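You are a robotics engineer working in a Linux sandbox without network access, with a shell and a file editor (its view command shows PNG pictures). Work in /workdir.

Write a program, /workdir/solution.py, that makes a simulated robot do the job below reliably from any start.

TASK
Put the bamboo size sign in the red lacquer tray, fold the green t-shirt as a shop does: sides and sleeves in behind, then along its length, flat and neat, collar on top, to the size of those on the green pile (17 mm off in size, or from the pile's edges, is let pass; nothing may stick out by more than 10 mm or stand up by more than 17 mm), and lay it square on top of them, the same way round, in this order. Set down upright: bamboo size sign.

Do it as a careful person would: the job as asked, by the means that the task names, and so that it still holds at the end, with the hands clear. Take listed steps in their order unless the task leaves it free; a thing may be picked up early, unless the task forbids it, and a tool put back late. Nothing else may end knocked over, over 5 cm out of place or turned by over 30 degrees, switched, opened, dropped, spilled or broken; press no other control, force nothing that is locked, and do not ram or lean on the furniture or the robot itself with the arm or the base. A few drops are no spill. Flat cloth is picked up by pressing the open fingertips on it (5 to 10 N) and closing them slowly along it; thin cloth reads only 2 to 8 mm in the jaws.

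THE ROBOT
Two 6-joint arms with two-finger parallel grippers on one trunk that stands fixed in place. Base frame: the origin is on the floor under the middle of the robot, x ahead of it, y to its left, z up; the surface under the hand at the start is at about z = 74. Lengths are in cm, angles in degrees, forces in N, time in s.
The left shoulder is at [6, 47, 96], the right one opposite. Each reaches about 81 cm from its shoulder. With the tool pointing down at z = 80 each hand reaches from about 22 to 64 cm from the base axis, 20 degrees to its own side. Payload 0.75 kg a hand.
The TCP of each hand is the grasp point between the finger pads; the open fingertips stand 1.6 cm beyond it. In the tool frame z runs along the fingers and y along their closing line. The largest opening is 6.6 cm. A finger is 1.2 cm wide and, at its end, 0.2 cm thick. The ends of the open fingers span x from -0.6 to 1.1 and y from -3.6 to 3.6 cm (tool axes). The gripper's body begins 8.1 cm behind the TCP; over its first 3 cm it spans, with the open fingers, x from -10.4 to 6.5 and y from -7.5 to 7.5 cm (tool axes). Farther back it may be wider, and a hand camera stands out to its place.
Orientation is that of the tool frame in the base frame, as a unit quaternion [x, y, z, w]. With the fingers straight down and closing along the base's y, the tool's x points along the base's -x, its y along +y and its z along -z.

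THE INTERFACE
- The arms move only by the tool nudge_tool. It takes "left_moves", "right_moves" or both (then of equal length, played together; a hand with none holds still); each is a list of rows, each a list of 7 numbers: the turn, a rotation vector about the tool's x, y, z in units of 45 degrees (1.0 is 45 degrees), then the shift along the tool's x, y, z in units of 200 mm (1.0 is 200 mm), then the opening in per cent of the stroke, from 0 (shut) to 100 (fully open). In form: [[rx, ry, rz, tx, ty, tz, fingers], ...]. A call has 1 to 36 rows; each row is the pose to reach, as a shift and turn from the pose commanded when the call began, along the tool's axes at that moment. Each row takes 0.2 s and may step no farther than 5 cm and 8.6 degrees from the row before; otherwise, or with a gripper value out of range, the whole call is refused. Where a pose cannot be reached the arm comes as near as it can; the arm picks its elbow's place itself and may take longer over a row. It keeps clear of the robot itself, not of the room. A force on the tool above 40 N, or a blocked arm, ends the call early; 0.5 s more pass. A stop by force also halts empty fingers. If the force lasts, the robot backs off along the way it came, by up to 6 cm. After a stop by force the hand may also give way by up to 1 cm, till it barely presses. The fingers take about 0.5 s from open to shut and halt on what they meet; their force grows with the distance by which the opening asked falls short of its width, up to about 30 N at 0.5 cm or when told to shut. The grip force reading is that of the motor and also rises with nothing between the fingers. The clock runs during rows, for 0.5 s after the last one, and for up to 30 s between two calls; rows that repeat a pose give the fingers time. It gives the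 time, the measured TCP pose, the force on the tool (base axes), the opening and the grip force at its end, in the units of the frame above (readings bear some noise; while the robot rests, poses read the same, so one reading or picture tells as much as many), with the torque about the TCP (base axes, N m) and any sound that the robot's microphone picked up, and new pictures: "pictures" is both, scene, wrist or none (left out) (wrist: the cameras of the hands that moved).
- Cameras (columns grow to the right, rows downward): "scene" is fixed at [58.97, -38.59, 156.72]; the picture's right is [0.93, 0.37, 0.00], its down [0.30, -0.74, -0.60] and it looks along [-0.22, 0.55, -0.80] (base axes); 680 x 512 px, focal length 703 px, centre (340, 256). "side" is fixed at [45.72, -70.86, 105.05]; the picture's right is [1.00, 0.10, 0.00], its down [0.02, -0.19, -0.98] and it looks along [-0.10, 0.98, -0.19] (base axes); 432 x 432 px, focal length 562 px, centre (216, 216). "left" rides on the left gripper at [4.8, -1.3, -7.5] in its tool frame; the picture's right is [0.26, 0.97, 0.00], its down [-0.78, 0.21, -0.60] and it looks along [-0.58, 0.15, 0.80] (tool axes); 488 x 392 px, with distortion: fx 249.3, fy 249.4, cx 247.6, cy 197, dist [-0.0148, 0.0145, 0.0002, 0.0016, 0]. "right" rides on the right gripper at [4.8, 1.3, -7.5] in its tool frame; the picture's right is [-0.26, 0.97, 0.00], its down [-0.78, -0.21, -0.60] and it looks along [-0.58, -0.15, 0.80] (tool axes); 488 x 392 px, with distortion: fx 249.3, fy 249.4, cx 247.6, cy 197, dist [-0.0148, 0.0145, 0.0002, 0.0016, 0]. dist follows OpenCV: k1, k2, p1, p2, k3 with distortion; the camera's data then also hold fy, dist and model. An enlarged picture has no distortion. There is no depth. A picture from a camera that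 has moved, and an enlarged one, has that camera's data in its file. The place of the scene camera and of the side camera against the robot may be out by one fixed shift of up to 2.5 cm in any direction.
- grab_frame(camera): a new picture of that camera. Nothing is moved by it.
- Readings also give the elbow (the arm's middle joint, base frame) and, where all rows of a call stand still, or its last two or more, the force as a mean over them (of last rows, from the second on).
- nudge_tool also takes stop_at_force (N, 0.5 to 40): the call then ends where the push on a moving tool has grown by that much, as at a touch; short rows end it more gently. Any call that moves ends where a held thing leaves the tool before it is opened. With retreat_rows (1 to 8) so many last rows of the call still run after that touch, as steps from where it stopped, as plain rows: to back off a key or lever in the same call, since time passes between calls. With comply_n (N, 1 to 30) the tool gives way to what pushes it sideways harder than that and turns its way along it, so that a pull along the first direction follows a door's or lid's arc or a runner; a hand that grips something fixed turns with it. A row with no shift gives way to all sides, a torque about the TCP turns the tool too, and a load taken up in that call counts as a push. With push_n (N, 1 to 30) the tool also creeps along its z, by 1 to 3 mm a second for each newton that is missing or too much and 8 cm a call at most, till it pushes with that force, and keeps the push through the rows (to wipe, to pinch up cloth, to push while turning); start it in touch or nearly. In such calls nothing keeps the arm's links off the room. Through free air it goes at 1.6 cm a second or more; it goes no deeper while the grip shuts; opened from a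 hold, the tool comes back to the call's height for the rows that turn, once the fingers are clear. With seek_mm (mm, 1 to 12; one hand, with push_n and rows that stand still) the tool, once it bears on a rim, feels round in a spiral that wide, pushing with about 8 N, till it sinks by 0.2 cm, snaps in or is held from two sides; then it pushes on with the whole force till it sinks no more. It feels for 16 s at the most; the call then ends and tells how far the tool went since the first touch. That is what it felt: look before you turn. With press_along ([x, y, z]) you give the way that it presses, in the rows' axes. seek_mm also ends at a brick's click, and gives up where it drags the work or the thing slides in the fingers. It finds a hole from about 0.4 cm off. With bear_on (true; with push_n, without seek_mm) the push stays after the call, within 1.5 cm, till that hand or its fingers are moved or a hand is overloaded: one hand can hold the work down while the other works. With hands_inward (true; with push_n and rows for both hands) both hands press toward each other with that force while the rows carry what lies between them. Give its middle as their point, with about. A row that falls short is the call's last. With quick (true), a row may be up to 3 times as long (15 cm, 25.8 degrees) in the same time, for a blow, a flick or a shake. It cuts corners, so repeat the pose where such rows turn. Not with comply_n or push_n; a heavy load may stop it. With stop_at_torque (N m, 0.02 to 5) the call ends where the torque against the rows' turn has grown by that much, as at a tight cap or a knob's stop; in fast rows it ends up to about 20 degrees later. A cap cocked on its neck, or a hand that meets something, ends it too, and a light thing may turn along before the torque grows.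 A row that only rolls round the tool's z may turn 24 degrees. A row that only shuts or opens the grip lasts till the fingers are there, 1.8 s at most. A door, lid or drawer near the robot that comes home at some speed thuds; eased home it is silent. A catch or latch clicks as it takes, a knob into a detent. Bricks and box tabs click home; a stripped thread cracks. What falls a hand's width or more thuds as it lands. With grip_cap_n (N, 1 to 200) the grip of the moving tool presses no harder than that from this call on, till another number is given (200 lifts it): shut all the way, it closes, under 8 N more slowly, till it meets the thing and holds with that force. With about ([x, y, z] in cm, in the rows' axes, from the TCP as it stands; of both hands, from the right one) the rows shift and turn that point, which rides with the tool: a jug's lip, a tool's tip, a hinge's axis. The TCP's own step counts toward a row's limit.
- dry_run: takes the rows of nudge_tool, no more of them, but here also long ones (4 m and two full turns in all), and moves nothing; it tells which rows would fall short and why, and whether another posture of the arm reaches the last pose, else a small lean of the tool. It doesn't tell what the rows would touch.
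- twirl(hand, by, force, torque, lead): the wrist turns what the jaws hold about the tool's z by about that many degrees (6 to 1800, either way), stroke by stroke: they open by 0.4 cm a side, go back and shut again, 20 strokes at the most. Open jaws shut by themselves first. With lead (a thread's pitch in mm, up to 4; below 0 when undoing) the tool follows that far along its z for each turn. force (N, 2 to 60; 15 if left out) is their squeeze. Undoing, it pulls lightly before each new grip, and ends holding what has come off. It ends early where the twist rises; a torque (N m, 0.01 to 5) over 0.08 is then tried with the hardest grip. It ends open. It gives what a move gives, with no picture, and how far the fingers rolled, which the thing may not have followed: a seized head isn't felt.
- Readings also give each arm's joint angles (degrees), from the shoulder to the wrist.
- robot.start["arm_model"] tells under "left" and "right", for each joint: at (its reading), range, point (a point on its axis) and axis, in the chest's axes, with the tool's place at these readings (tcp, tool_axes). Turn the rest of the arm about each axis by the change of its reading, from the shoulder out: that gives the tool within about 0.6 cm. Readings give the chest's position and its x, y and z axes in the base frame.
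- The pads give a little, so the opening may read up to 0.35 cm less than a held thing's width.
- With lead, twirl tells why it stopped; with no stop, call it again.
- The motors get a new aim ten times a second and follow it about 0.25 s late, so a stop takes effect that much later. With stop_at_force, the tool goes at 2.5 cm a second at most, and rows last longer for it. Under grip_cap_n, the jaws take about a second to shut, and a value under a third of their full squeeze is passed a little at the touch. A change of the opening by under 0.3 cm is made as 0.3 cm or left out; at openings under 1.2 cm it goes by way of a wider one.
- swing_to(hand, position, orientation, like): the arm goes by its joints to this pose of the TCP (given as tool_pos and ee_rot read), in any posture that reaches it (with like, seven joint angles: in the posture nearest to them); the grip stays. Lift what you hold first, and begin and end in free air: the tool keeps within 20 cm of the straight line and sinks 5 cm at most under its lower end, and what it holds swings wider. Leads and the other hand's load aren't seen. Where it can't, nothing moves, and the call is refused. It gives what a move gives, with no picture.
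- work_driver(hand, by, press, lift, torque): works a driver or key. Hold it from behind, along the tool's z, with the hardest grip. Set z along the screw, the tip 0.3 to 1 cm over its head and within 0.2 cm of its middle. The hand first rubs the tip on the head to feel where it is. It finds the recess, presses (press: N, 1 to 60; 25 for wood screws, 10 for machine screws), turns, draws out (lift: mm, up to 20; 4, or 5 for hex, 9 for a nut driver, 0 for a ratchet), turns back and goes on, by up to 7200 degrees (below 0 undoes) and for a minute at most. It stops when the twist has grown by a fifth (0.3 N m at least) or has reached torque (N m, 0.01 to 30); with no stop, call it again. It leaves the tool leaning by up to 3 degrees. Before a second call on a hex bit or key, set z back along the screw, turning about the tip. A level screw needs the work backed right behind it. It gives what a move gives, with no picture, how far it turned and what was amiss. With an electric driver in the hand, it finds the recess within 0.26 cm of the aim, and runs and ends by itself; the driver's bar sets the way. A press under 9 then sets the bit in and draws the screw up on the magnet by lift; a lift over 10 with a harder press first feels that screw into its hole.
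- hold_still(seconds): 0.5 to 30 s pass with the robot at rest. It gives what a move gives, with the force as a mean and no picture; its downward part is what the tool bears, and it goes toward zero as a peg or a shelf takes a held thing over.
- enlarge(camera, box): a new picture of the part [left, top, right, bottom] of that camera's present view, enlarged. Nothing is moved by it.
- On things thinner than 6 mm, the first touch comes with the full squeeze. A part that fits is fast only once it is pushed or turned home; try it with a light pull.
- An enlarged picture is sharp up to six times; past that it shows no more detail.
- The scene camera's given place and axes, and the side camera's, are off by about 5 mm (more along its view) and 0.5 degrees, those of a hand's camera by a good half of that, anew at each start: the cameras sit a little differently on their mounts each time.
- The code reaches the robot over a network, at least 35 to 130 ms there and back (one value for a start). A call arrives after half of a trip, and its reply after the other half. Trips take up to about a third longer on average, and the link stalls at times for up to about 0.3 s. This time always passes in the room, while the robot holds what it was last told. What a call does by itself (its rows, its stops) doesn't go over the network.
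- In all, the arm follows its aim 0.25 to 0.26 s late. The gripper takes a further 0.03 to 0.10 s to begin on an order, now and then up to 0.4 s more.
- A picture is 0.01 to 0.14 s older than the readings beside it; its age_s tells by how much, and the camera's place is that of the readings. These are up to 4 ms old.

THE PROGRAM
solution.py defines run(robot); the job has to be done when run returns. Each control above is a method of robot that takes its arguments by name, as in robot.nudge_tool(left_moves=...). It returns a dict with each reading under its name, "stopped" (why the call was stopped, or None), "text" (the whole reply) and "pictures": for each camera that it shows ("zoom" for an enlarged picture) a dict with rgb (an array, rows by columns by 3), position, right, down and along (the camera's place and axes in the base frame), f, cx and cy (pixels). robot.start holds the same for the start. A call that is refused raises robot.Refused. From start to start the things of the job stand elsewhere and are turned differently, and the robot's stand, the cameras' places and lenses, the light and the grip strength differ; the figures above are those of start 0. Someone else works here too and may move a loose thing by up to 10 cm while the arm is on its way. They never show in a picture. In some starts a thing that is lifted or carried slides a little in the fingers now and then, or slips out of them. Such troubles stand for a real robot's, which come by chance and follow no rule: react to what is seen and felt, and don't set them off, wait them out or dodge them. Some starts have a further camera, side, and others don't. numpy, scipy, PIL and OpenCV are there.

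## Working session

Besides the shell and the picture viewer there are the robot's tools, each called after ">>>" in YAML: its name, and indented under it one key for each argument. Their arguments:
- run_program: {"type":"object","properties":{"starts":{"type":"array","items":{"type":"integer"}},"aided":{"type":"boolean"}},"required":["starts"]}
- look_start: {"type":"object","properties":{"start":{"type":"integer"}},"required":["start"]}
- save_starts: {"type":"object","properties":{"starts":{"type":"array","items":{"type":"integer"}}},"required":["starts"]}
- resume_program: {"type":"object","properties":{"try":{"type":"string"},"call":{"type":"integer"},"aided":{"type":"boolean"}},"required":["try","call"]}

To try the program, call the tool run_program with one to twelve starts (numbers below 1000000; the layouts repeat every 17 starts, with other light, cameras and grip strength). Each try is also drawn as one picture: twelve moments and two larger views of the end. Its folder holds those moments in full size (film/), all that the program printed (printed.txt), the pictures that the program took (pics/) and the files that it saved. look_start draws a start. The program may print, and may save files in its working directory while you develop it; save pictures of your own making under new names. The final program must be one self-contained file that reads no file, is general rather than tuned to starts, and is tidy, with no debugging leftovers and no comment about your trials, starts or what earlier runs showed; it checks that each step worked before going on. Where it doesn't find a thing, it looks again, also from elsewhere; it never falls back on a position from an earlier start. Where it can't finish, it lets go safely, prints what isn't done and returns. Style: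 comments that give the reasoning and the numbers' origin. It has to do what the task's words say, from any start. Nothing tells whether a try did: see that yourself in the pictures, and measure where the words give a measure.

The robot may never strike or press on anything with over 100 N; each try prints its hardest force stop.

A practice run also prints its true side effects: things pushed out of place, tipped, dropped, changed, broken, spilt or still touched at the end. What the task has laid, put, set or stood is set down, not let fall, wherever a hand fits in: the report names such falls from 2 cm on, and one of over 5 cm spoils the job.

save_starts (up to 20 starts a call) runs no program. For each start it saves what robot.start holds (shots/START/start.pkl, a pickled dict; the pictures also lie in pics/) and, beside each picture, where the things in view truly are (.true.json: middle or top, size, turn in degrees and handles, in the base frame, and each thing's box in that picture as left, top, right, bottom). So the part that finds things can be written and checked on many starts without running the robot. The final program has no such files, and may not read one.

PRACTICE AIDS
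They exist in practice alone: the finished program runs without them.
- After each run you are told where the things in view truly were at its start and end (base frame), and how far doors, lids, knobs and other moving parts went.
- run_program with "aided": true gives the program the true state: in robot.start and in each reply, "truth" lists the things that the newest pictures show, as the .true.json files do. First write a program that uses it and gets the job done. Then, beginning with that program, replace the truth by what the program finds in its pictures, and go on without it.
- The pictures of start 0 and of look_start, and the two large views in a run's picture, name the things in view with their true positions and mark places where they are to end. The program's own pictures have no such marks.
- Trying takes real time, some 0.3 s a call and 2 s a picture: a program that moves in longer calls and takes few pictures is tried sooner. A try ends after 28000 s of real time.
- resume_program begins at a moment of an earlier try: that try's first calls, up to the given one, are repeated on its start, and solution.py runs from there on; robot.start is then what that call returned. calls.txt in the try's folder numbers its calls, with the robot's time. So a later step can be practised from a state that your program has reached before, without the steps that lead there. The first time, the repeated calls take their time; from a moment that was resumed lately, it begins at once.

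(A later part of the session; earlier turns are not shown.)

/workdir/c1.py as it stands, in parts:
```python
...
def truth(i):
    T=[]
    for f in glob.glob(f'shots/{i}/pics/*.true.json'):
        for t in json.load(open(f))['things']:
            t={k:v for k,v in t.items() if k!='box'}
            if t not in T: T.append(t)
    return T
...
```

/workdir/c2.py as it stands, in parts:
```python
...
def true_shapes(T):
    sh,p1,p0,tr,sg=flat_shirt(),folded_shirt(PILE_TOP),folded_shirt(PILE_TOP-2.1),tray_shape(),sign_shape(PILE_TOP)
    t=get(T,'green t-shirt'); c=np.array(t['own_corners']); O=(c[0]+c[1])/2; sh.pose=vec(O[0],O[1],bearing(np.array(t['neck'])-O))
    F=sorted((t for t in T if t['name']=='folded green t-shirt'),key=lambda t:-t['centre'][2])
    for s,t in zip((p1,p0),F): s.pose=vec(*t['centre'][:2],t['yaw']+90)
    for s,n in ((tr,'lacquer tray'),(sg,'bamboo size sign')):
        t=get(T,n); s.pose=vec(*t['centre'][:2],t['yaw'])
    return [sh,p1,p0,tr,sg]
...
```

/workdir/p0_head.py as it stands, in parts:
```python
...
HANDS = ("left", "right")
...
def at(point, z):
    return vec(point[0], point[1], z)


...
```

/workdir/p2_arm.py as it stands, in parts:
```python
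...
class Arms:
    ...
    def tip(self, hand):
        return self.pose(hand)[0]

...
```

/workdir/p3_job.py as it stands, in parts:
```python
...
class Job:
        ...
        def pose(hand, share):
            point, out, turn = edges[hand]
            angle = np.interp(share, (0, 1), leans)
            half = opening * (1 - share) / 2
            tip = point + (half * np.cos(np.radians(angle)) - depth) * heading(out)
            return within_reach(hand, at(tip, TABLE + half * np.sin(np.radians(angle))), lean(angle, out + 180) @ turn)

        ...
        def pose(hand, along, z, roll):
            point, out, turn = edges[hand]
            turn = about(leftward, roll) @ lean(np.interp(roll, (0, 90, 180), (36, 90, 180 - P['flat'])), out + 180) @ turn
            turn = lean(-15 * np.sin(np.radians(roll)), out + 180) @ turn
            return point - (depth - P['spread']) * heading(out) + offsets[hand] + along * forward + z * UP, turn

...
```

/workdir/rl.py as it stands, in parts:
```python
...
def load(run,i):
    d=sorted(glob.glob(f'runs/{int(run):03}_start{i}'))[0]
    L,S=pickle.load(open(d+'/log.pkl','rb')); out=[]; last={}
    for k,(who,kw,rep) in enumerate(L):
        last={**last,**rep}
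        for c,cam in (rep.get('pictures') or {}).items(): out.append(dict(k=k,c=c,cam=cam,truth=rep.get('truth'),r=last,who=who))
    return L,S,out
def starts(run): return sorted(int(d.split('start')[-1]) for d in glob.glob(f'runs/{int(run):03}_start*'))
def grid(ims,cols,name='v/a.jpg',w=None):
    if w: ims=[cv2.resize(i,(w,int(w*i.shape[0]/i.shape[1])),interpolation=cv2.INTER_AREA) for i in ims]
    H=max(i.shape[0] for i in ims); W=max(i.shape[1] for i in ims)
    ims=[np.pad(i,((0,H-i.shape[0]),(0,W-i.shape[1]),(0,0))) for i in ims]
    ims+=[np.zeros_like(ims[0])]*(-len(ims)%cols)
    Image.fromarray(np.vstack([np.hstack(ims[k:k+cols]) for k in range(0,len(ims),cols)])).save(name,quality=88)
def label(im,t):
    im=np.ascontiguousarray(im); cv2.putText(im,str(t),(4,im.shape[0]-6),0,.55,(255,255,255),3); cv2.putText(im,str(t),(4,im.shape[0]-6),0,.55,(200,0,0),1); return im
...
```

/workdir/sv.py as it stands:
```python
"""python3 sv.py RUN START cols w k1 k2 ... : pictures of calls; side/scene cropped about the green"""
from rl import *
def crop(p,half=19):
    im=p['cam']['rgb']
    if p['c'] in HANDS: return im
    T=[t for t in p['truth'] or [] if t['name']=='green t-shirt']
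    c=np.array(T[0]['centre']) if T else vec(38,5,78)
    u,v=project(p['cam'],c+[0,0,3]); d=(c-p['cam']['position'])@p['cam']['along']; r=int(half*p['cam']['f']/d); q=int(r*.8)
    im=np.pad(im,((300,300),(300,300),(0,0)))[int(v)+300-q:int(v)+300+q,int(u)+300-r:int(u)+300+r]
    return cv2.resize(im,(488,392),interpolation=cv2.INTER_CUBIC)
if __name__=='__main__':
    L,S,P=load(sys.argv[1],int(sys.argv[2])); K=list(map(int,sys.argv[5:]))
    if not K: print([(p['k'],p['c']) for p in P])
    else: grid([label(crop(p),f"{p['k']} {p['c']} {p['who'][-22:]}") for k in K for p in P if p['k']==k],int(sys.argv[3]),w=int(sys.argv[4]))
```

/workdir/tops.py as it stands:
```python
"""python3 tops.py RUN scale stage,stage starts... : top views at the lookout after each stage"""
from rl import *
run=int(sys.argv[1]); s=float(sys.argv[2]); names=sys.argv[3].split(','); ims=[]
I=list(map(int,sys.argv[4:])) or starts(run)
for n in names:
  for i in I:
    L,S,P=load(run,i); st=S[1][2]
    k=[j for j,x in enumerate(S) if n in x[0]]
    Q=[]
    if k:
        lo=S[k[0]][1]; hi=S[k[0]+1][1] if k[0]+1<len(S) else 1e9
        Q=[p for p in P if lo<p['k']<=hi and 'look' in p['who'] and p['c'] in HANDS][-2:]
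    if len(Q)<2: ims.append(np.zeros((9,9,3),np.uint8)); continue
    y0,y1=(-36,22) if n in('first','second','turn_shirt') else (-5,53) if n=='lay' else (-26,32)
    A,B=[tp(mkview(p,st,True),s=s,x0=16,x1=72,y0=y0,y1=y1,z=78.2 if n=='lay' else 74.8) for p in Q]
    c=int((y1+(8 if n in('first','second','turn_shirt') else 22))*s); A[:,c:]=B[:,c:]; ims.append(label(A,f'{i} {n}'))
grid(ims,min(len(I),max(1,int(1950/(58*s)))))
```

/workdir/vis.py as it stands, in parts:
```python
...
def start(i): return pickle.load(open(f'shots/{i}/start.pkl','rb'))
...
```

>>> run_program:
  starts: [0,5,6,18,19,29,39,44,50,51,56,68]
  aided: true

```text
start 0: the program ran to its end; ended at 152 s after 128 calls; force stops 0; side effects: none; picture: runs/012_start0/film.png
truly, at the start (base frame, cm): bamboo size sign middle [33.2, 31.3, 80.9], turned -83.0 degrees; red lacquer tray top [64.4, 30.9, 74.5], turned -81.0 degrees; green t-shirt middle [44.7, -6.5, 74.2], its own corners (two of the hem, then the upper outer ends) [[21.9, 10.6, 74.2], [21.2, -22.7, 74.2], [55.7, -32.0, 74.3], [56.7, 18.5, 74.3]], the middle of its top edge [65.0, -6.9, 74.2], 100% lying open; folded green t-shirt middle [33.5, 31.7, 77.1], turned -87.0 degrees; folded green t-shirt middle [34.7, 31.1, 75.0], turned -90.0 degrees; tea towel middle [37.4, 58.1, 75.4], its own corners [[40.0, 56.5, 74.1], [45.5, 52.7, 74.1], [32.6, 50.9, 74.1], [26.9, 67.8, 74.7]], 37% lying open; lacquer tray middle [64.4, 30.9, 74.6], turned -81.0 degrees
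truly, at the end (base frame, cm): bamboo size sign middle [64.5, 31.0, 77.2], turned -69.0 degrees; red lacquer tray top [64.4, 30.9, 74.5], turned -81.0 degrees; green t-shirt middle [36.7, 29.5, 79.6], its own corners (two of the hem, then the upper outer ends) [[40.1, 35.7, 78.3], [44.1, 23.2, 76.4], [41.3, 34.5, 80.3], [42.7, 23.6, 79.6]], the middle of its top edge [46.2, 28.6, 75.9], 27% lying open; folded green t-shirt middle [33.5, 31.7, 77.1], turned -87.0 degrees; folded green t-shirt middle [34.7, 31.1, 75.0], turned -90.0 degrees

start 5: the program ran to its end; ended at 187 s after 175 calls; force stops 0; side effects: none; picture: runs/012_start5/film.png
truly, at the start (base frame, cm): bamboo size sign middle [32.7, 32.5, 80.9], turned -82.0 degrees; red lacquer tray top [59.1, 37.2, 74.5], turned -91.0 degrees; green t-shirt middle [48.6, -7.7, 74.2], its own corners (two of the hem, then the upper outer ends) [[27.1, 11.1, 74.2], [24.0, -22.1, 74.2], [57.7, -33.8, 74.3], [62.4, 16.4, 74.3]], the middle of its top edge [68.8, -9.5, 74.2], 100% lying open; folded green t-shirt middle [33.0, 32.9, 77.1], turned -86.0 degrees; folded green t-shirt middle [34.4, 32.4, 75.0], turned -88.0 degrees; lacquer tray middle [59.1, 37.2, 74.6], turned -91.0 degrees; tea towel middle [37.4, 58.1, 75.4], its own corners [[40.0, 56.5, 74.1], [45.5, 52.7, 74.1], [32.6, 50.9, 74.1], [26.9, 67.8, 74.7]], 37% lying open
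truly, at the end (base frame, cm): bamboo size sign middle [59.6, 36.8, 77.2], turned -72.0 degrees; red lacquer tray top [59.1, 37.2, 74.5], turned -91.0 degrees; green t-shirt middle [35.3, 31.6, 79.7], its own corners (two of the hem, then the upper outer ends) [[39.9, 37.9, 78.3], [41.3, 23.8, 77.3], [40.0, 36.1, 79.6], [42.3, 26.8, 79.7]], the middle of its top edge [44.6, 32.1, 76.3], 28% lying open; folded green t-shirt middle [33.0, 32.9, 77.1], turned -86.0 degrees; folded green t-shirt middle [34.4, 32.4, 75.0], turned -88.0 degrees

start 6: the program ran to its end; ended at 154 s after 128 calls; force stops 0; side effects: none; picture: runs/012_start6/film.png
truly, at the start (base frame, cm): bamboo size sign middle [33.4, 32.3, 80.9], turned -81.0 degrees; red lacquer tray top [58.5, 34.1, 74.5], turned -100.0 degrees; green t-shirt middle [47.4, -5.6, 74.2], its own corners (two of the hem, then the upper outer ends) [[25.5, 12.8, 74.2], [23.1, -20.4, 74.2], [57.0, -31.5, 74.3], [60.5, 18.7, 74.3]], the middle of its top edge [67.6, -7.0, 74.2], 100% lying open; folded green t-shirt middle [33.7, 32.6, 77.1], turned -85.0 degrees; folded green t-shirt middle [35.0, 32.2, 75.0], turned -87.0 degrees; lacquer tray middle [58.5, 34.1, 74.6], turned -100.0 degrees; tea towel middle [37.4, 58.1, 75.4], its own corners [[40.0, 56.5, 74.1], [45.5, 52.7, 74.1], [32.6, 50.9, 74.1], [26.9, 67.8, 74.7]], 37% lying open
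truly, at the end (base frame, cm): bamboo size sign middle [57.9, 34.3, 77.2], turned -89.0 degrees; red lacquer tray top [58.5, 34.1, 74.5], turned -100.0 degrees; green t-shirt middle [36.7, 31.7, 80.0], its own corners (two of the hem, then the upper outer ends) [[39.9, 37.4, 78.3], [43.1, 24.8, 78.3], [39.9, 36.3, 81.0], [43.4, 27.6, 80.8]], the middle of its top edge [45.5, 32.4, 76.4], 26% lying open; folded green t-shirt middle [33.7, 32.6, 77.1], turned -85.0 degrees; folded green t-shirt middle [35.0, 32.2, 75.0], turned -87.0 degrees

start 18: the program ran to its end; ended at 155 s after 128 calls; force stops 0; side effects: none; picture: runs/012_start18/film.png
truly, at the start (base frame, cm): bamboo size sign middle [32.7, 29.7, 80.9], turned -89.0 degrees; red lacquer tray top [58.6, 30.2, 74.5], turned -65.0 degrees; green t-shirt middle [46.5, -10.8, 74.2], its own corners (two of the hem, then the upper outer ends) [[23.5, 6.0, 74.2], [23.2, -27.2, 74.2], [57.8, -36.1, 74.3], [58.2, 14.3, 74.3]], the middle of its top edge [66.8, -11.0, 74.2], 100% lying open; folded green t-shirt middle [33.0, 30.0, 77.1], turned -93.0 degrees; folded green t-shirt middle [34.0, 28.9, 75.0], turned -96.0 degrees; lacquer tray middle [58.6, 30.2, 74.6], turned -65.0 degrees; tea towel middle [37.4, 53.1, 75.4], its own corners [[40.0, 51.5, 74.1], [45.5, 47.7, 74.1], [32.6, 45.9, 74.1], [26.9, 62.8, 74.7]], 37% lying open
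truly, at the end (base frame, cm): bamboo size sign middle [59.3, 29.5, 77.2], turned -64.0 degrees; red lacquer tray top [58.6, 30.2, 74.5], turned -65.0 degrees; green t-shirt middle [35.2, 28.4, 79.8], its own corners (two of the hem, then the upper outer ends) [[39.2, 35.5, 79.8], [40.3, 21.7, 78.3], [40.7, 33.1, 79.1], [42.0, 23.5, 79.3]], the middle of its top edge [45.5, 28.9, 77.4], 27% lying open; folded green t-shirt middle [33.0, 30.0, 77.1], turned -93.0 degrees; folded green t-shirt middle [34.0, 28.9, 75.0], turned -96.0 degrees; tea towel middle [37.4, 53.1, 75.4], its own corners [[40.0, 51.5, 74.1], [45.5, 47.7, 74.1], [32.6, 45.9, 74.1], [26.9, 62.8, 74.7]], 37% lying open

start 19: the program ran to its end; ended at 140 s after 127 calls; force stops 0; side effects: none; picture: runs/012_start19/film.png
truly, at the start (base frame, cm): bamboo size sign middle [33.1, 32.9, 80.9], turned -81.0 degrees; red lacquer tray top [63.3, 33.7, 74.5], turned -67.0 degrees; green t-shirt middle [47.5, -6.2, 74.2], its own corners (two of the hem, then the upper outer ends) [[24.6, 10.7, 74.2], [24.2, -22.6, 74.2], [58.7, -31.6, 74.3], [59.2, 18.9, 74.2]], the middle of its top edge [67.8, -6.5, 74.2], 100% lying open; folded green t-shirt middle [33.4, 33.3, 77.1], turned -85.0 degrees; folded green t-shirt middle [34.8, 32.9, 75.0], turned -87.0 degrees; tea towel middle [37.4, 58.1, 75.4], its own corners [[40.0, 56.5, 74.1], [45.5, 52.7, 74.1], [32.6, 50.9, 74.1], [26.9, 67.8, 74.7]], 37% lying open; lacquer tray middle [63.3, 33.7, 74.6], turned -67.0 degrees
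truly, at the end (base frame, cm): bamboo size sign middle [64.5, 33.1, 77.2], turned -64.0 degrees; red lacquer tray top [63.3, 33.7, 74.5], turned -67.0 degrees; green t-shirt middle [32.7, 35.0, 79.9], its own corners (two of the hem, then the upper outer ends) [[43.7, 43.1, 74.9], [40.8, 29.1, 79.3], [33.7, 37.6, 79.8], [37.1, 31.5, 82.4]], the middle of its top edge [42.6, 33.5, 79.7], 26% lying open; folded green t-shirt middle [33.4, 33.3, 77.1], turned -85.0 degrees; folded green t-shirt middle [34.8, 32.9, 75.0], turned -87.0 degrees

start 29: the program ran to its end; ended at 159 s after 127 calls; force stops 0; side effects: none; picture: runs/012_start29/film.png
truly, at the start (base frame, cm): bamboo size sign middle [38.3, 30.3, 80.9], turned -87.0 degrees; red lacquer tray top [60.5, 34.6, 74.5], turned -98.0 degrees; green t-shirt middle [49.4, -10.7, 74.2], its own corners (two of the hem, then the upper outer ends) [[27.4, 7.4, 74.2], [25.2, -25.8, 74.2], [59.2, -36.7, 74.3], [62.5, 13.7, 74.3]], the middle of its top edge [69.7, -12.1, 74.2], 100% lying open; folded green t-shirt middle [38.7, 30.6, 77.1], turned -91.0 degrees; folded green t-shirt middle [39.7, 29.7, 75.0], turned -93.0 degrees; lacquer tray middle [60.5, 34.6, 74.6], turned -98.0 degrees; tea towel middle [42.4, 53.1, 75.4], its own corners [[45.0, 51.5, 74.1], [50.5, 47.7, 74.1], [37.6, 45.9, 74.1], [31.9, 62.8, 74.7]], 37% lying open
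truly, at the end (base frame, cm): bamboo size sign middle [60.3, 34.5, 77.2], turned -76.0 degrees; red lacquer tray top [60.5, 34.6, 74.5], turned -98.0 degrees; green t-shirt middle [40.5, 29.5, 80.0], its own corners (two of the hem, then the upper outer ends) [[45.2, 34.0, 78.3], [44.8, 23.7, 79.1], [45.9, 34.5, 80.1], [47.8, 25.1, 78.9]], the middle of its top edge [51.1, 28.2, 77.3], 26% lying open; folded green t-shirt middle [38.7, 30.6, 77.1], turned -91.0 degrees; folded green t-shirt middle [39.7, 29.7, 75.0], turned -93.0 degrees

start 39: the program ran to its end; ended at 149 s after 128 calls; force stops 0; side effects: none; picture: runs/012_start39/film.png
truly, at the start (base frame, cm): bamboo size sign middle [32.7, 32.5, 80.9], turned -82.0 degrees; red lacquer tray top [59.1, 37.2, 74.5], turned -91.0 degrees; green t-shirt middle [48.6, -7.7, 74.2], its own corners (two of the hem, then the upper outer ends) [[27.1, 11.1, 74.2], [24.0, -22.1, 74.2], [57.7, -33.8, 74.3], [62.4, 16.4, 74.3]], the middle of its top edge [68.8, -9.5, 74.2], 100% lying open; folded green t-shirt middle [33.0, 32.9, 77.1], turned -86.0 degrees; folded green t-shirt middle [34.4, 32.4, 75.0], turned -88.0 degrees; lacquer tray middle [59.1, 37.2, 74.6], turned -91.0 degrees; tea towel middle [37.4, 58.1, 75.4], its own corners [[40.0, 56.5, 74.1], [45.5, 52.7, 74.1], [32.6, 50.9, 74.1], [26.9, 67.8, 74.7]], 37% lying open
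truly, at the end (base frame, cm): bamboo size sign middle [59.6, 36.6, 77.2], turned -71.0 degrees; red lacquer tray top [59.1, 37.2, 74.5], turned -91.0 degrees; green t-shirt middle [36.6, 31.7, 79.7], its own corners (two of the hem, then the upper outer ends) [[44.6, 38.5, 77.3], [43.8, 26.4, 77.7], [41.2, 36.4, 79.8], [41.8, 25.4, 80.1]], the middle of its top edge [46.2, 29.7, 76.5], 26% lying open; folded green t-shirt middle [33.0, 32.9, 77.1], turned -86.0 degrees; folded green t-shirt middle [34.4, 32.4, 75.0], turned -88.0 degrees

start 44: the program ran to its end; ended at 157 s after 127 calls; force stops 0; side effects: none; picture: runs/012_start44/film.png
truly, at the start (base frame, cm): bamboo size sign middle [37.9, 29.6, 80.9], turned -79.0 degrees; red lacquer tray top [62.3, 30.3, 74.5], turned -81.0 degrees; green t-shirt middle [51.0, -12.2, 74.2], its own corners (two of the hem, then the upper outer ends) [[30.7, 7.8, 74.2], [25.6, -25.1, 74.2], [58.4, -38.8, 74.2], [66.2, 11.0, 74.3]], the middle of its top edge [71.1, -15.3, 74.2], 100% lying open; folded green t-shirt middle [38.1, 29.9, 77.1], turned -83.0 degrees; folded green t-shirt middle [39.5, 29.7, 75.0], turned -86.0 degrees; tea towel middle [42.4, 53.1, 75.4], its own corners [[45.0, 51.5, 74.1], [50.5, 47.7, 74.1], [37.6, 45.9, 74.1], [31.9, 62.8, 74.7]], 37% lying open; lacquer tray middle [62.3, 30.3, 74.6], turned -81.0 degrees
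truly, at the end (base frame, cm): bamboo size sign middle [63.1, 29.9, 77.2], turned -73.0 degrees; red lacquer tray top [62.3, 30.3, 74.5], turned -81.0 degrees; green t-shirt middle [41.4, 29.5, 79.5], its own corners (two of the hem, then the upper outer ends) [[44.0, 36.2, 78.3], [45.6, 24.4, 78.3], [53.2, 27.2, 74.1], [48.0, 25.1, 78.8]], the middle of its top edge [50.9, 26.6, 76.6], 29% lying open; folded green t-shirt middle [38.1, 29.9, 77.1], turned -83.0 degrees; folded green t-shirt middle [39.5, 29.7, 75.0], turned -86.0 degrees

start 50: the program ran to its end; ended at 149 s after 127 calls; force stops 0; side effects: none; picture: runs/012_start50/film.png
truly, at the start (base frame, cm): bamboo size sign middle [38.4, 31.2, 80.9], turned -90.0 degrees; red lacquer tray top [65.3, 29.7, 74.5], turned -93.0 degrees; green t-shirt middle [50.4, -12.1, 74.2], its own corners (two of the hem, then the upper outer ends) [[29.4, 7.2, 74.2], [25.5, -25.9, 74.2], [58.8, -38.5, 74.3], [64.7, 11.6, 74.3]], the middle of its top edge [70.6, -14.4, 74.2], 100% lying open; folded green t-shirt middle [38.7, 31.5, 77.1], turned -94.0 degrees; folded green t-shirt middle [39.7, 30.2, 75.0], turned -96.0 degrees; tea towel middle [42.4, 53.1, 75.4], its own corners [[45.0, 51.5, 74.1], [50.5, 47.7, 74.1], [37.6, 45.9, 74.1], [31.9, 62.8, 74.7]], 37% lying open; lacquer tray middle [65.3, 29.7, 74.6], turned -93.0 degrees
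truly, at the end (base frame, cm): bamboo size sign middle [65.8, 29.5, 77.2], turned -76.0 degrees; red lacquer tray top [65.3, 29.7, 74.5], turned -93.0 degrees; green t-shirt middle [41.8, 29.3, 79.8], its own corners (two of the hem, then the upper outer ends) [[47.8, 36.0, 79.2], [48.1, 22.3, 77.5], [47.3, 33.0, 79.4], [47.8, 23.5, 79.7]], the middle of its top edge [50.5, 28.4, 76.4], 25% lying open; folded green t-shirt middle [38.7, 31.5, 77.1], turned -94.0 degrees; folded green t-shirt middle [39.7, 30.2, 75.0], turned -96.0 degrees

start 51: the program ran to its end; ended at 146 s after 128 calls; force stops 0; side effects: none; picture: runs/012_start51/film.png
truly, at the start (base frame, cm): bamboo size sign middle [33.2, 31.3, 80.9], turned -83.0 degrees; red lacquer tray top [64.4, 30.9, 74.5], turned -81.0 degrees; green t-shirt middle [44.7, -6.5, 74.2], its own corners (two of the hem, then the upper outer ends) [[21.9, 10.6, 74.2], [21.2, -22.7, 74.2], [55.7, -32.0, 74.3], [56.7, 18.5, 74.3]], the middle of its top edge [65.0, -6.9, 74.2], 100% lying open; folded green t-shirt middle [33.5, 31.7, 77.1], turned -87.0 degrees; folded green t-shirt middle [34.7, 31.1, 75.0], turned -90.0 degrees; lacquer tray middle [64.4, 30.9, 74.6], turned -81.0 degrees; tea towel middle [37.4, 58.1, 75.4], its own corners [[40.0, 56.5, 74.1], [45.5, 52.7, 74.1], [32.6, 50.9, 74.1], [26.9, 67.8, 74.7]], 37% lying open
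truly, at the end (base frame, cm): bamboo size sign middle [64.8, 30.7, 77.2], turned -69.0 degrees; red lacquer tray top [64.4, 30.9, 74.5], turned -81.0 degrees; green t-shirt middle [36.7, 30.4, 79.9], its own corners (two of the hem, then the upper outer ends) [[41.8, 36.2, 78.3], [43.3, 24.1, 78.1], [42.3, 34.5, 79.5], [42.7, 25.3, 80.9]], the middle of its top edge [45.4, 28.4, 76.1], 25% lying open; folded green t-shirt middle [33.5, 31.7, 77.1], turned -87.0 degrees; folded green t-shirt middle [34.7, 31.1, 75.0], turned -90.0 degrees

start 56: the program ran to its end; ended at 163 s after 128 calls; force stops 0; side effects: none; picture: runs/012_start56/film.png
truly, at the start (base frame, cm): bamboo size sign middle [32.7, 32.5, 80.9], turned -82.0 degrees; red lacquer tray top [59.1, 37.2, 74.5], turned -91.0 degrees; green t-shirt middle [48.6, -7.7, 74.2], its own corners (two of the hem, then the upper outer ends) [[27.1, 11.1, 74.2], [24.0, -22.1, 74.2], [57.7, -33.8, 74.3], [62.4, 16.4, 74.3]], the middle of its top edge [68.8, -9.5, 74.2], 100% lying open; folded green t-shirt middle [33.0, 32.9, 77.1], turned -86.0 degrees; folded green t-shirt middle [34.4, 32.4, 75.0], turned -88.0 degrees; tea towel middle [37.4, 58.1, 75.4], its own corners [[40.0, 56.5, 74.1], [45.5, 52.7, 74.1], [32.6, 50.9, 74.1], [26.9, 67.8, 74.7]], 37% lying open; lacquer tray middle [59.1, 37.2, 74.6], turned -91.0 degrees
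truly, at the end (base frame, cm): bamboo size sign middle [59.6, 36.8, 77.2], turned -72.0 degrees; red lacquer tray top [59.1, 37.2, 74.5], turned -91.0 degrees; green t-shirt middle [35.2, 32.4, 80.1], its own corners (two of the hem, then the upper outer ends) [[43.8, 43.1, 75.8], [42.4, 27.3, 78.3], [37.1, 38.6, 79.7], [40.6, 29.3, 80.3]], the middle of its top edge [45.0, 33.0, 78.0], 27% lying open; folded green t-shirt middle [33.0, 32.9, 77.1], turned -86.0 degrees; folded green t-shirt middle [34.4, 32.4, 75.0], turned -88.0 degrees

start 68: the program ran to its end; ended at 160 s after 128 calls; force stops 0; side effects: none; picture: runs/012_start68/film.png
truly, at the start (base frame, cm): bamboo size sign middle [33.2, 31.3, 80.9], turned -83.0 degrees; red lacquer tray top [64.4, 30.9, 74.5], turned -81.0 degrees; green t-shirt middle [44.7, -6.5, 74.2], its own corners (two of the hem, then the upper outer ends) [[21.9, 10.6, 74.2], [21.2, -22.7, 74.2], [55.7, -32.0, 74.3], [56.7, 18.5, 74.3]], the middle of its top edge [65.0, -6.9, 74.2], 100% lying open; folded green t-shirt middle [33.5, 31.7, 77.1], turned -87.0 degrees; folded green t-shirt middle [34.7, 31.1, 75.0], turned -90.0 degrees; lacquer tray middle [64.4, 30.9, 74.6], turned -81.0 degrees; tea towel middle [37.4, 58.1, 75.4], its own corners [[40.0, 56.5, 74.1], [45.5, 52.7, 74.1], [32.6, 50.9, 74.1], [26.9, 67.8, 74.7]], 37% lying open
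truly, at the end (base frame, cm): bamboo size sign middle [64.7, 31.4, 77.2], turned -69.0 degrees; red lacquer tray top [64.4, 30.9, 74.5], turned -81.0 degrees; green t-shirt middle [36.2, 31.3, 79.7], its own corners (two of the hem, then the upper outer ends) [[42.4, 40.2, 78.2], [43.1, 23.0, 78.3], [40.4, 36.1, 78.5], [43.5, 26.5, 79.8]], the middle of its top edge [47.7, 30.9, 78.2], 28% lying open; folded green t-shirt middle [33.5, 31.7, 77.1], turned -87.0 degrees; folded green t-shirt middle [34.7, 31.1, 75.0], turned -90.0 degrees
```

```bash
cd /workdir; for s in 0 5 6 18 19 29 39 44 50 51 56 68; do echo $s $(grep -E "\.shut|check_grip t" runs/012_start$s/log.txt | grep -o "w=[0-9.]*") $(grep "# packet \[" runs/012_start$s/log.txt|cut -c10-50); done; cat > who.py <<'E'
"""python3 who.py RUN cols w 'who:cam:index,...' starts : pictures chosen by caller name"""
from sv import *
run=int(sys.argv[1]); ims=[]
for i in list(map(int,sys.argv[5:])) or starts(run):
    L,S,P=load(run,i)
    for spec in sys.argv[4].split(','):
        w,c,n,*h=spec.split(':'); Q=[p for p in P if w in p['who'] and p['c']==c]
        try: p=Q[int(n)]; ims.append(label(crop(p,*map(float,h)),f"{i} #{p['k']}"))
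        except IndexError: ims.append(np.zeros((392,488,3),np.uint8))
grid(ims,int(sys.argv[2]),w=int(sys.argv[3]))
E
python3 who.py 12 5 390 half.snap:side:0,half.snap:scene:1,half.snap:scene:2,half.snap:side:1,lay_on_pile.clamp:left:0,lay_on_pile.clamp:left:1,pile.snap:side:0,pile.snap:scene:1,pile.snap:side:2,pile.snap:side:-1 0 68 18
```

```text
0 w=0.32 w=0.64 w=0.32 w=0.64 w=0.23 w=0.2 w=0.26 w=0.26 w=0.46 w=0.46 t [51.38, -2.17, -3.26] [22.51, 18.4] [8.
5 w=0.33 w=0.74 w=0.33 w=0.74 w=0.22 w=0.18 w=0.22 w=0.3 w=4.96 w=5.0 w=0.22 w=0.33 w=4.96 w=5.0 w=0.22 w=0.33 w=4.92 w=4.96 w=0.3 w=0.33 w=0.37 t [52.04, -2.29, -0.72] [22.8, 18.29] [9.
6 w=0.36 w=0.67 w=0.36 w=0.67 w=0.27 w=0.23 w=0.34 w=0.34 w=0.47 w=0.47 t [53.78, -1.27, 3.62] [21.27, 19.01] [8.
18 w=0.62 w=0.34 w=0.62 w=0.34 w=0.25 w=0.22 w=0.37 w=0.31 w=0.5 w=0.5 t [51.24, -2.03, -3.03] [22.83, 18.56] [9
19 w=0.32 w=0.36 w=0.25 w=0.21 w=0.34 w=0.27 w=0.85 w=0.85 t [55.19, 0.36, -0.19] [20.4, 19.56] [9.6
29 w=0.63 w=0.32 w=0.63 w=0.32 w=0.25 w=0.21 w=0.29 w=0.3 w=0.36 t [51.08, -2.04, -2.67] [22.46, 18.68] [9
39 w=0.62 w=0.35 w=0.62 w=0.35 w=0.23 w=0.2 w=0.31 w=0.39 w=0.43 w=0.43 t [50.96, -1.69, -0.29] [22.32, 18.69] [9
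44 w=0.34 w=0.48 w=0.34 w=0.48 w=0.25 w=0.22 w=0.25 w=0.25 w=0.39 t [51.27, -1.59, -4.76] [22.55, 20.81] [9
50 w=0.31 w=0.34 w=0.42 w=0.23 w=0.31 w=0.31 w=0.47 w=0.47 t [51.45, -1.95, -2.26] [22.46, 19.32] [9
51 w=0.34 w=0.6 w=0.34 w=0.6 w=0.21 w=0.23 w=0.29 w=0.31 w=0.47 w=0.47 t [52.46, -1.8, -5.21] [22.59, 18.47] [9.
56 w=0.55 w=0.52 w=0.55 w=0.52 w=0.33 w=0.18 w=0.33 w=0.33 w=0.44 w=0.44 t [55.05, -0.91, -1.92] [20.83, 18.69] [9
68 w=0.59 w=0.38 w=0.59 w=0.38 w=0.21 w=0.21 w=0.32 w=0.35 w=0.45 w=0.45 t [51.28, -1.12, -2.5] [23.11, 19.46] [9.
```

View /workdir/v/a.jpg

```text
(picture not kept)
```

```bash
cd /workdir && python3 who.py 12 6 320 half.clamp.snap:left:0,half.clamp.snap:left:1,half.clamp.snap:right:0,half.clamp.snap:right:1,half.snap:left:0,half.snap:scene:3:15 0 5 19 39 51 68; python3 - <<'E'
from rl import *
s=start(0)
for h in HANDS: print([(j['at'],j['range']) for j in s['arm_model'][h]['joints']] if 'joints' in s['arm_model'][h] else s['arm_model'][h])
for i in range(17):
    T=true_shapes(truth(i)); print(i,T[1].pose.round(1).tolist(),end='; ')
E
```

```text
{'at': [27.57, -5.85, 0.0, 110.79, -0.07, 76.19, 27.41], 'range': [[-175.0, 175.0], [-104.0, 70.0], [0.0, 0.0], [2.0, 178.0], [-175.0, 175.0], [-105.0, 126.0], [-175.0, 175.0]], 'point': [[6.0, 47.0, -4.8], [6.0, 47.0, 0.0], [6.0, 47.0, 0.0], [8.54, 45.67, 30.45], [25.67, 36.73, 25.29], [34.24, 32.26, 22.72], [34.06, 32.37, 12.24]], 'axis': [[0.0, 0.0, -1.0], [0.4628, 0.8865, 0.0], [0.0, 0.0, 0.0], [0.4628, 0.8865, 0.0], [-0.8565, 0.4472, 0.2578], [0.4631, 0.8863, 0.0012], [0.017, -0.0102, 0.9998]], 'slides': [False, False, False, False, False, False, False], 'tcp': [33.9, 32.46, 2.75], 'tool_axes': [[-0.9999, 0.0021, 0.0162], [0.0023, 0.9999, 0.0101], [-0.0162, 0.0102, -0.9998]]}
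{'at': [62.11, 27.25, 0.0, 52.16, 0.03, 101.91, 61.73], 'range': [[-175.0, 175.0], [-104.0, 70.0], [0.0, 0.0], [2.0, 178.0], [-175.0, 175.0], [-105.0, 126.0], [-175.0, 175.0]], 'point': [[6.0, -47.0, -4.81], [6.0, -47.0, 0.0], [6.0, -47.0, 0.0], [14.9, -30.18, 23.94], [24.1, -12.8, 27.62], [28.7, -4.11, 29.45], [28.58, -4.33, 18.98]], 'axis': [[0.0, 0.0, 1.0], [-0.8839, 0.4678, 0.0], [0.0, 0.0, 0.0], [-0.8839, 0.4678, 0.0], [0.4598, 0.8688, 0.1837], [-0.8839, 0.4677, 0.0004], [-0.0112, -0.0202, -0.9997]], 'slides': [False, False, False, False, False, False, False], 'tcp': [28.48, -4.52, 9.48], 'tool_axes': [[-0.9999, -0.0058, 0.0105], [-0.006, 0.9998, -0.0202], [-0.0104, -0.0202, -0.9997]]}
0 [33.5, 31.7, 3.0]; 1 [33.0, 30.0, -3.0]; 2 [33.4, 33.3, 5.0]; 3 [33.5, 33.0, 4.0]; 4 [33.4, 30.6, 1.0]; 5 [33.0, 32.9, 4.0]; 6 [33.7, 32.6, 5.0]; 7 [33.3, 31.7, -4.0]; 8 [29.1, 32.6, 0.0]; 9 [33.1, 30.0, -3.0]; 10 [38.1, 29.9, 7.0]; 11 [32.7, 30.5, -2.0]; 12 [38.7, 30.6, -1.0]; 13 [33.2, 31.0, 0.0]; 14 [32.7, 30.1, 1.0]; 15 [33.4, 30.4, 5.0]; 16 [38.7, 31.5, -4.0]; 
```

View /workdir/v/a.jpg

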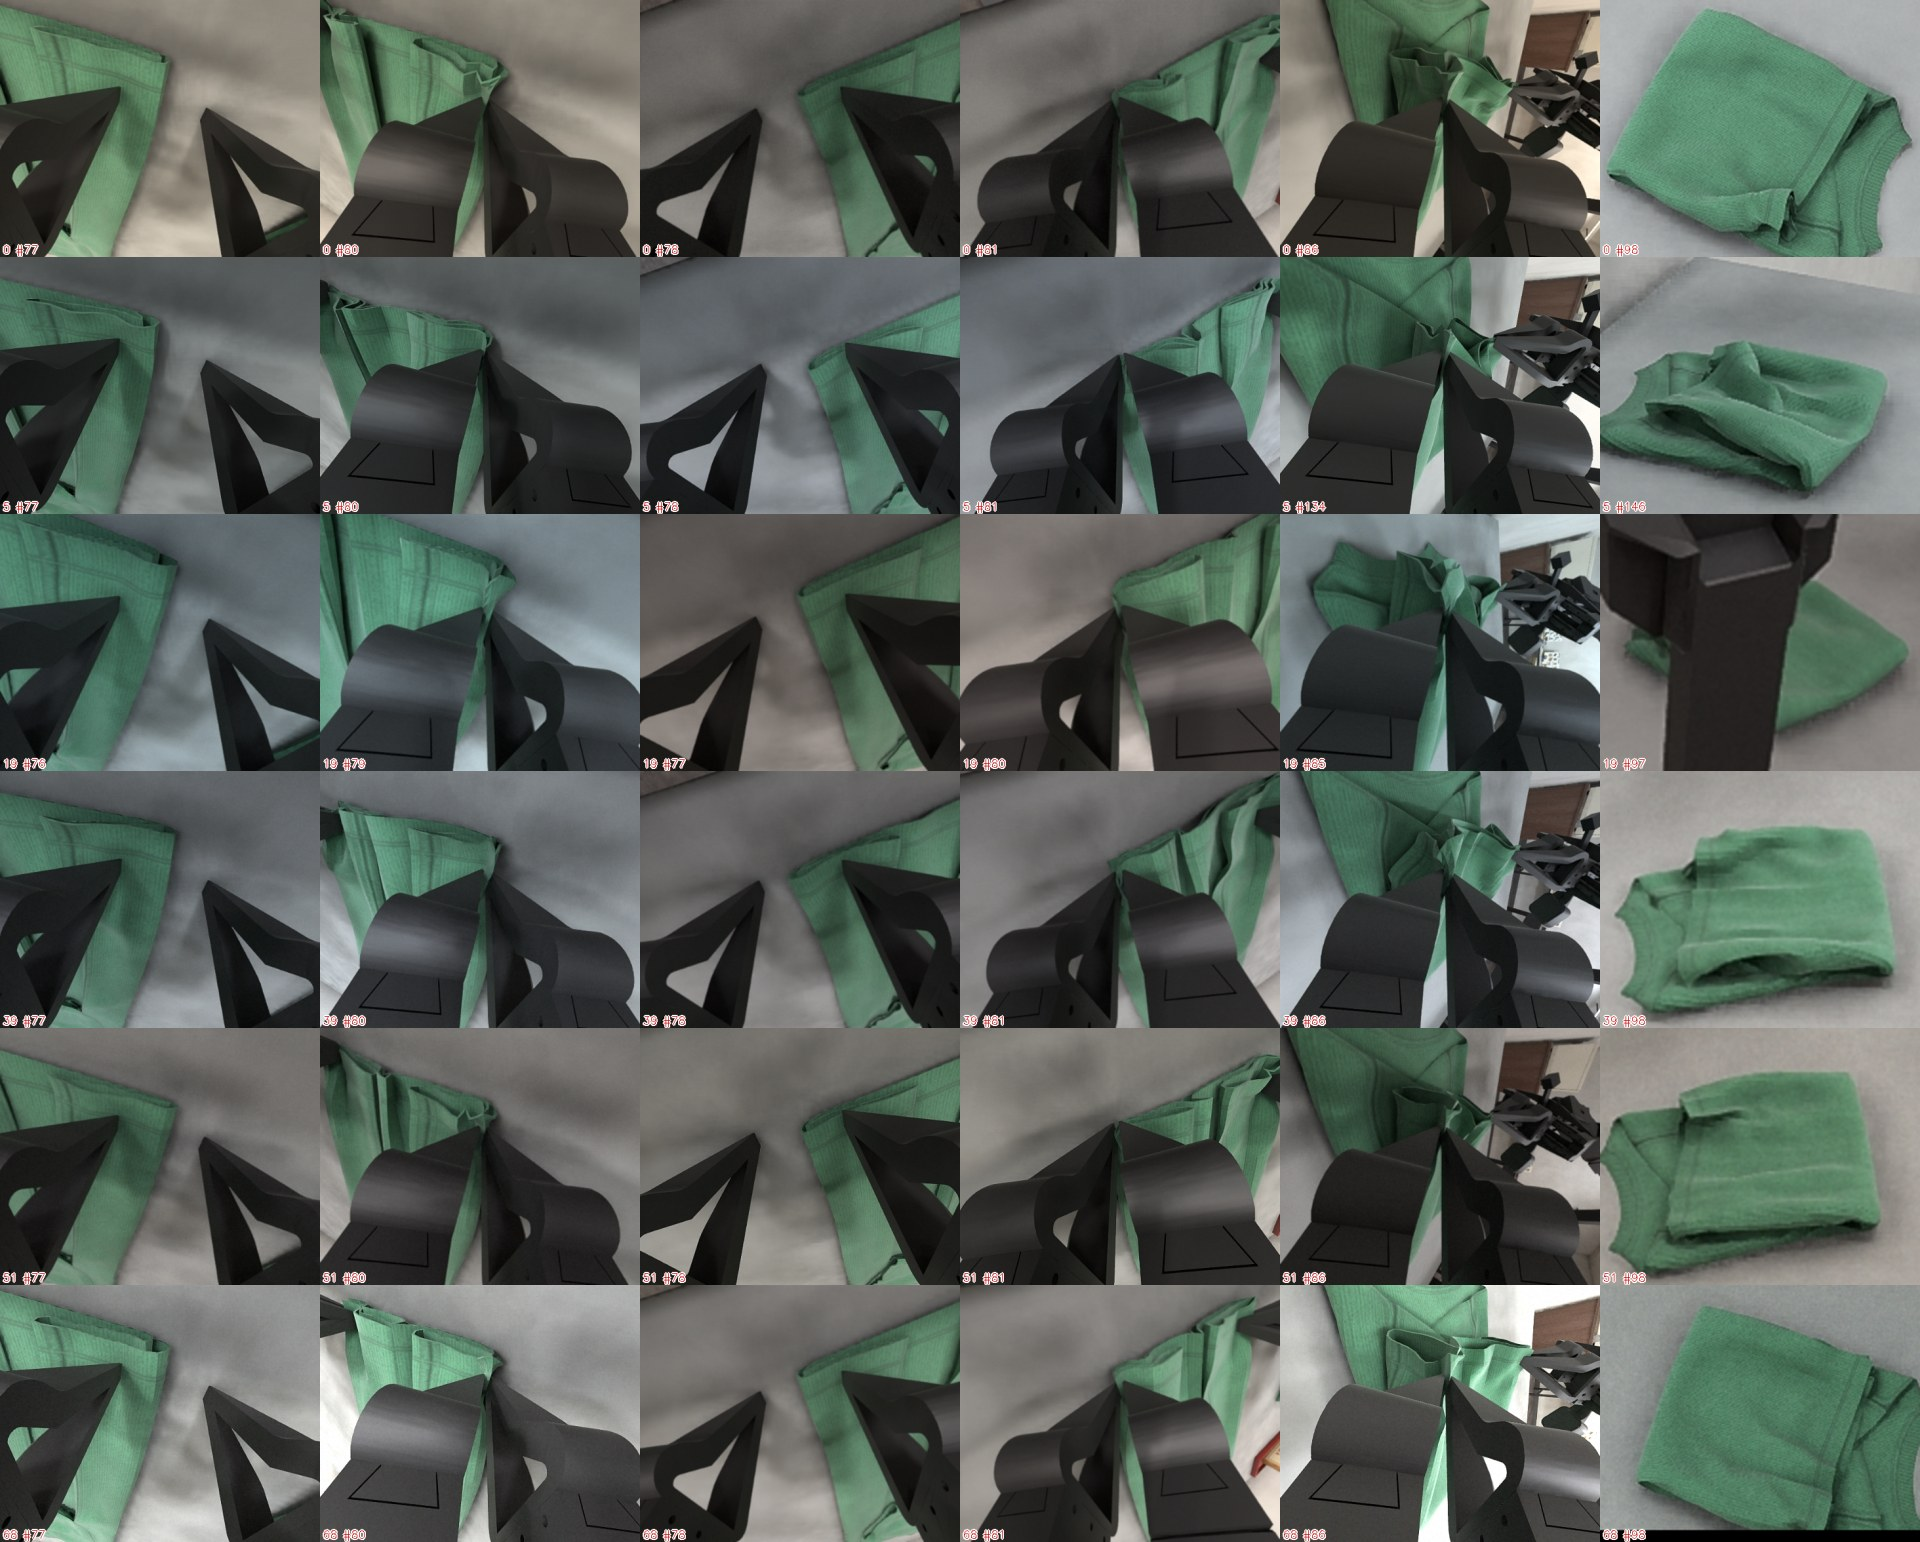

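```bash
cd /workdir && cat > t11.py <<'E'
from rl import *
run=int(sys.argv[1])
def fingers(r,h):
    R=Rotation.from_quat(r[h+'_ee_rot']).as_matrix(); t=tip(r,h); F=[t+s*r[h+'_width']/2*R[:,1] for s in(-1,1)]
    return sorted(F,key=lambda f:f[2])
for i in starts(run):
    L,S,P=load(run,i)
    for name in sys.argv[2:]:
      for k in [k for k,l in enumerate(L) if name in l[0] and l[0].endswith('shut')]:
        j=max(j for j in range(k) if 'press' in L[j][0]); o=f'{i:2} {name}'
        for h in HANDS:
            if h+'_moves' not in L[k][1]: continue
            (a,b),(c,d)=fingers(L[j][2],h),fingers(L[k][2],h); u=at(b-a,0); u/=np.linalg.norm(u)
            o+=f" | {h[0]} outer z {a[2]-74:.1f} inner z {b[2]-74:.1f}>{d[2]-74:.1f} inner moved in {(d-b)@u:.1f} side {np.cross(u,d-b)[2]:.1f} w {L[k][2][h+'_width']}"
        print(o)
E
python3 t11.py 12 half; python3 t11.py 12 second | head -5;  python3 tops.py 12 4.2 turn_shirt,second,turn_strip 0 6 29 39 44 50 51 56
```

```text
 0 half | l outer z -0.0 inner z 0.8>0.5 inner moved in 0.2 side 0.1 w 0.26 | r outer z 0.0 inner z 1.0>0.6 inner moved in 0.2 side 0.4 w 0.26
 5 half | l outer z 0.1 inner z 0.9>0.5 inner moved in 0.3 side -0.3 w 0.22 | r outer z -0.1 inner z 0.8>0.2 inner moved in 0.4 side 0.1 w 0.3
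 5 half | l outer z 0.1 inner z 1.0>0.4 inner moved in 0.1 side -0.3 w 0.22 | r outer z -0.1 inner z 0.8>0.2 inner moved in 0.1 side 0.0 w 0.33
 5 half | l outer z 0.1 inner z 0.9>0.5 inner moved in 0.2 side -0.2 w 0.22 | r outer z -0.1 inner z 0.8>0.2 inner moved in 0.1 side -0.2 w 0.33
 5 half | l outer z 0.1 inner z 1.0>0.6 inner moved in 0.2 side -0.1 w 0.3 | r outer z -0.1 inner z 0.8>0.2 inner moved in 0.2 side -0.2 w 0.33
 6 half | l outer z -0.2 inner z 0.7>0.2 inner moved in 0.1 side -0.4 w 0.34 | r outer z 0.1 inner z 1.0>0.5 inner moved in 0.7 side -0.0 w 0.34
18 half | l outer z -0.0 inner z 0.8>0.2 inner moved in 0.0 side 0.2 w 0.37 | r outer z 0.0 inner z 0.9>0.3 inner moved in 0.1 side 0.3 w 0.31
19 half | l outer z -0.1 inner z 0.8>0.3 inner moved in -0.5 side 0.0 w 0.34 | r outer z -0.0 inner z 0.8>0.2 inner moved in -0.3 side -0.2 w 0.27
29 half | l outer z -0.0 inner z 0.8>0.3 inner moved in 0.2 side -0.2 w 0.29 | r outer z 0.2 inner z 1.1>0.6 inner moved in 0.2 side 0.0 w 0.3
39 half | l outer z 0.1 inner z 1.0>0.5 inner moved in 0.2 side -0.4 w 0.31 | r outer z -0.1 inner z 0.8>0.2 inner moved in 0.3 side -0.2 w 0.39
44 half | l outer z -0.1 inner z 0.7>0.1 inner moved in -0.1 side 0.1 w 0.25 | r outer z 0.1 inner z 1.0>0.5 inner moved in 0.0 side -0.3 w 0.25
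50 half | l outer z 0.1 inner z 0.9>0.5 inner moved in 0.2 side -0.1 w 0.31 | r outer z -0.2 inner z 0.7>0.2 inner moved in 0.5 side 0.3 w 0.31
51 half | l outer z -0.0 inner z 0.8>0.4 inner moved in 0.1 side 0.2 w 0.29 | r outer z 0.1 inner z 1.0>0.5 inner moved in 0.4 side 0.3 w 0.31
56 half | l outer z 0.1 inner z 0.9>0.6 inner moved in 0.3 side -0.2 w 0.33 | r outer z -0.1 inner z 0.8>0.2 inner moved in 0.3 side 0.1 w 0.33
68 half | l outer z -0.0 inner z 0.9>0.5 inner moved in 0.2 side -0.1 w 0.32 | r outer z 0.0 inner z 1.1>0.6 inner moved in 0.1 side -0.0 w 0.35
 0 second | l outer z -0.1 inner z 0.6>0.1 inner moved in 0.1 side -0.0 w 0.23 | r outer z 0.1 inner z 0.7>0.3 inner moved in -0.1 side 0.3 w 0.2
 5 second | l outer z 0.1 inner z 0.8>0.3 inner moved in -0.4 side 0.1 w 0.22 | r outer z 0.0 inner z 0.7>0.2 inner moved in -0.0 side 0.2 w 0.18
 6 second | l outer z -0.3 inner z 0.5>-0.1 inner moved in -0.7 side -0.3 w 0.27 | r outer z 0.0 inner z 0.7>0.3 inner moved in 0.2 side 0.4 w 0.23
18 second | l outer z -0.0 inner z 0.6>0.2 inner moved in -0.1 side -0.1 w 0.25 | r outer z 0.0 inner z 0.7>0.4 inner moved in 0.0 side 0.1 w 0.22
19 second | l outer z -0.1 inner z 0.7>0.2 inner moved in -0.3 side 0.1 w 0.25 | r outer z 0.0 inner z 0.7>0.3 inner moved in 0.1 side 0.3 w 0.21
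```

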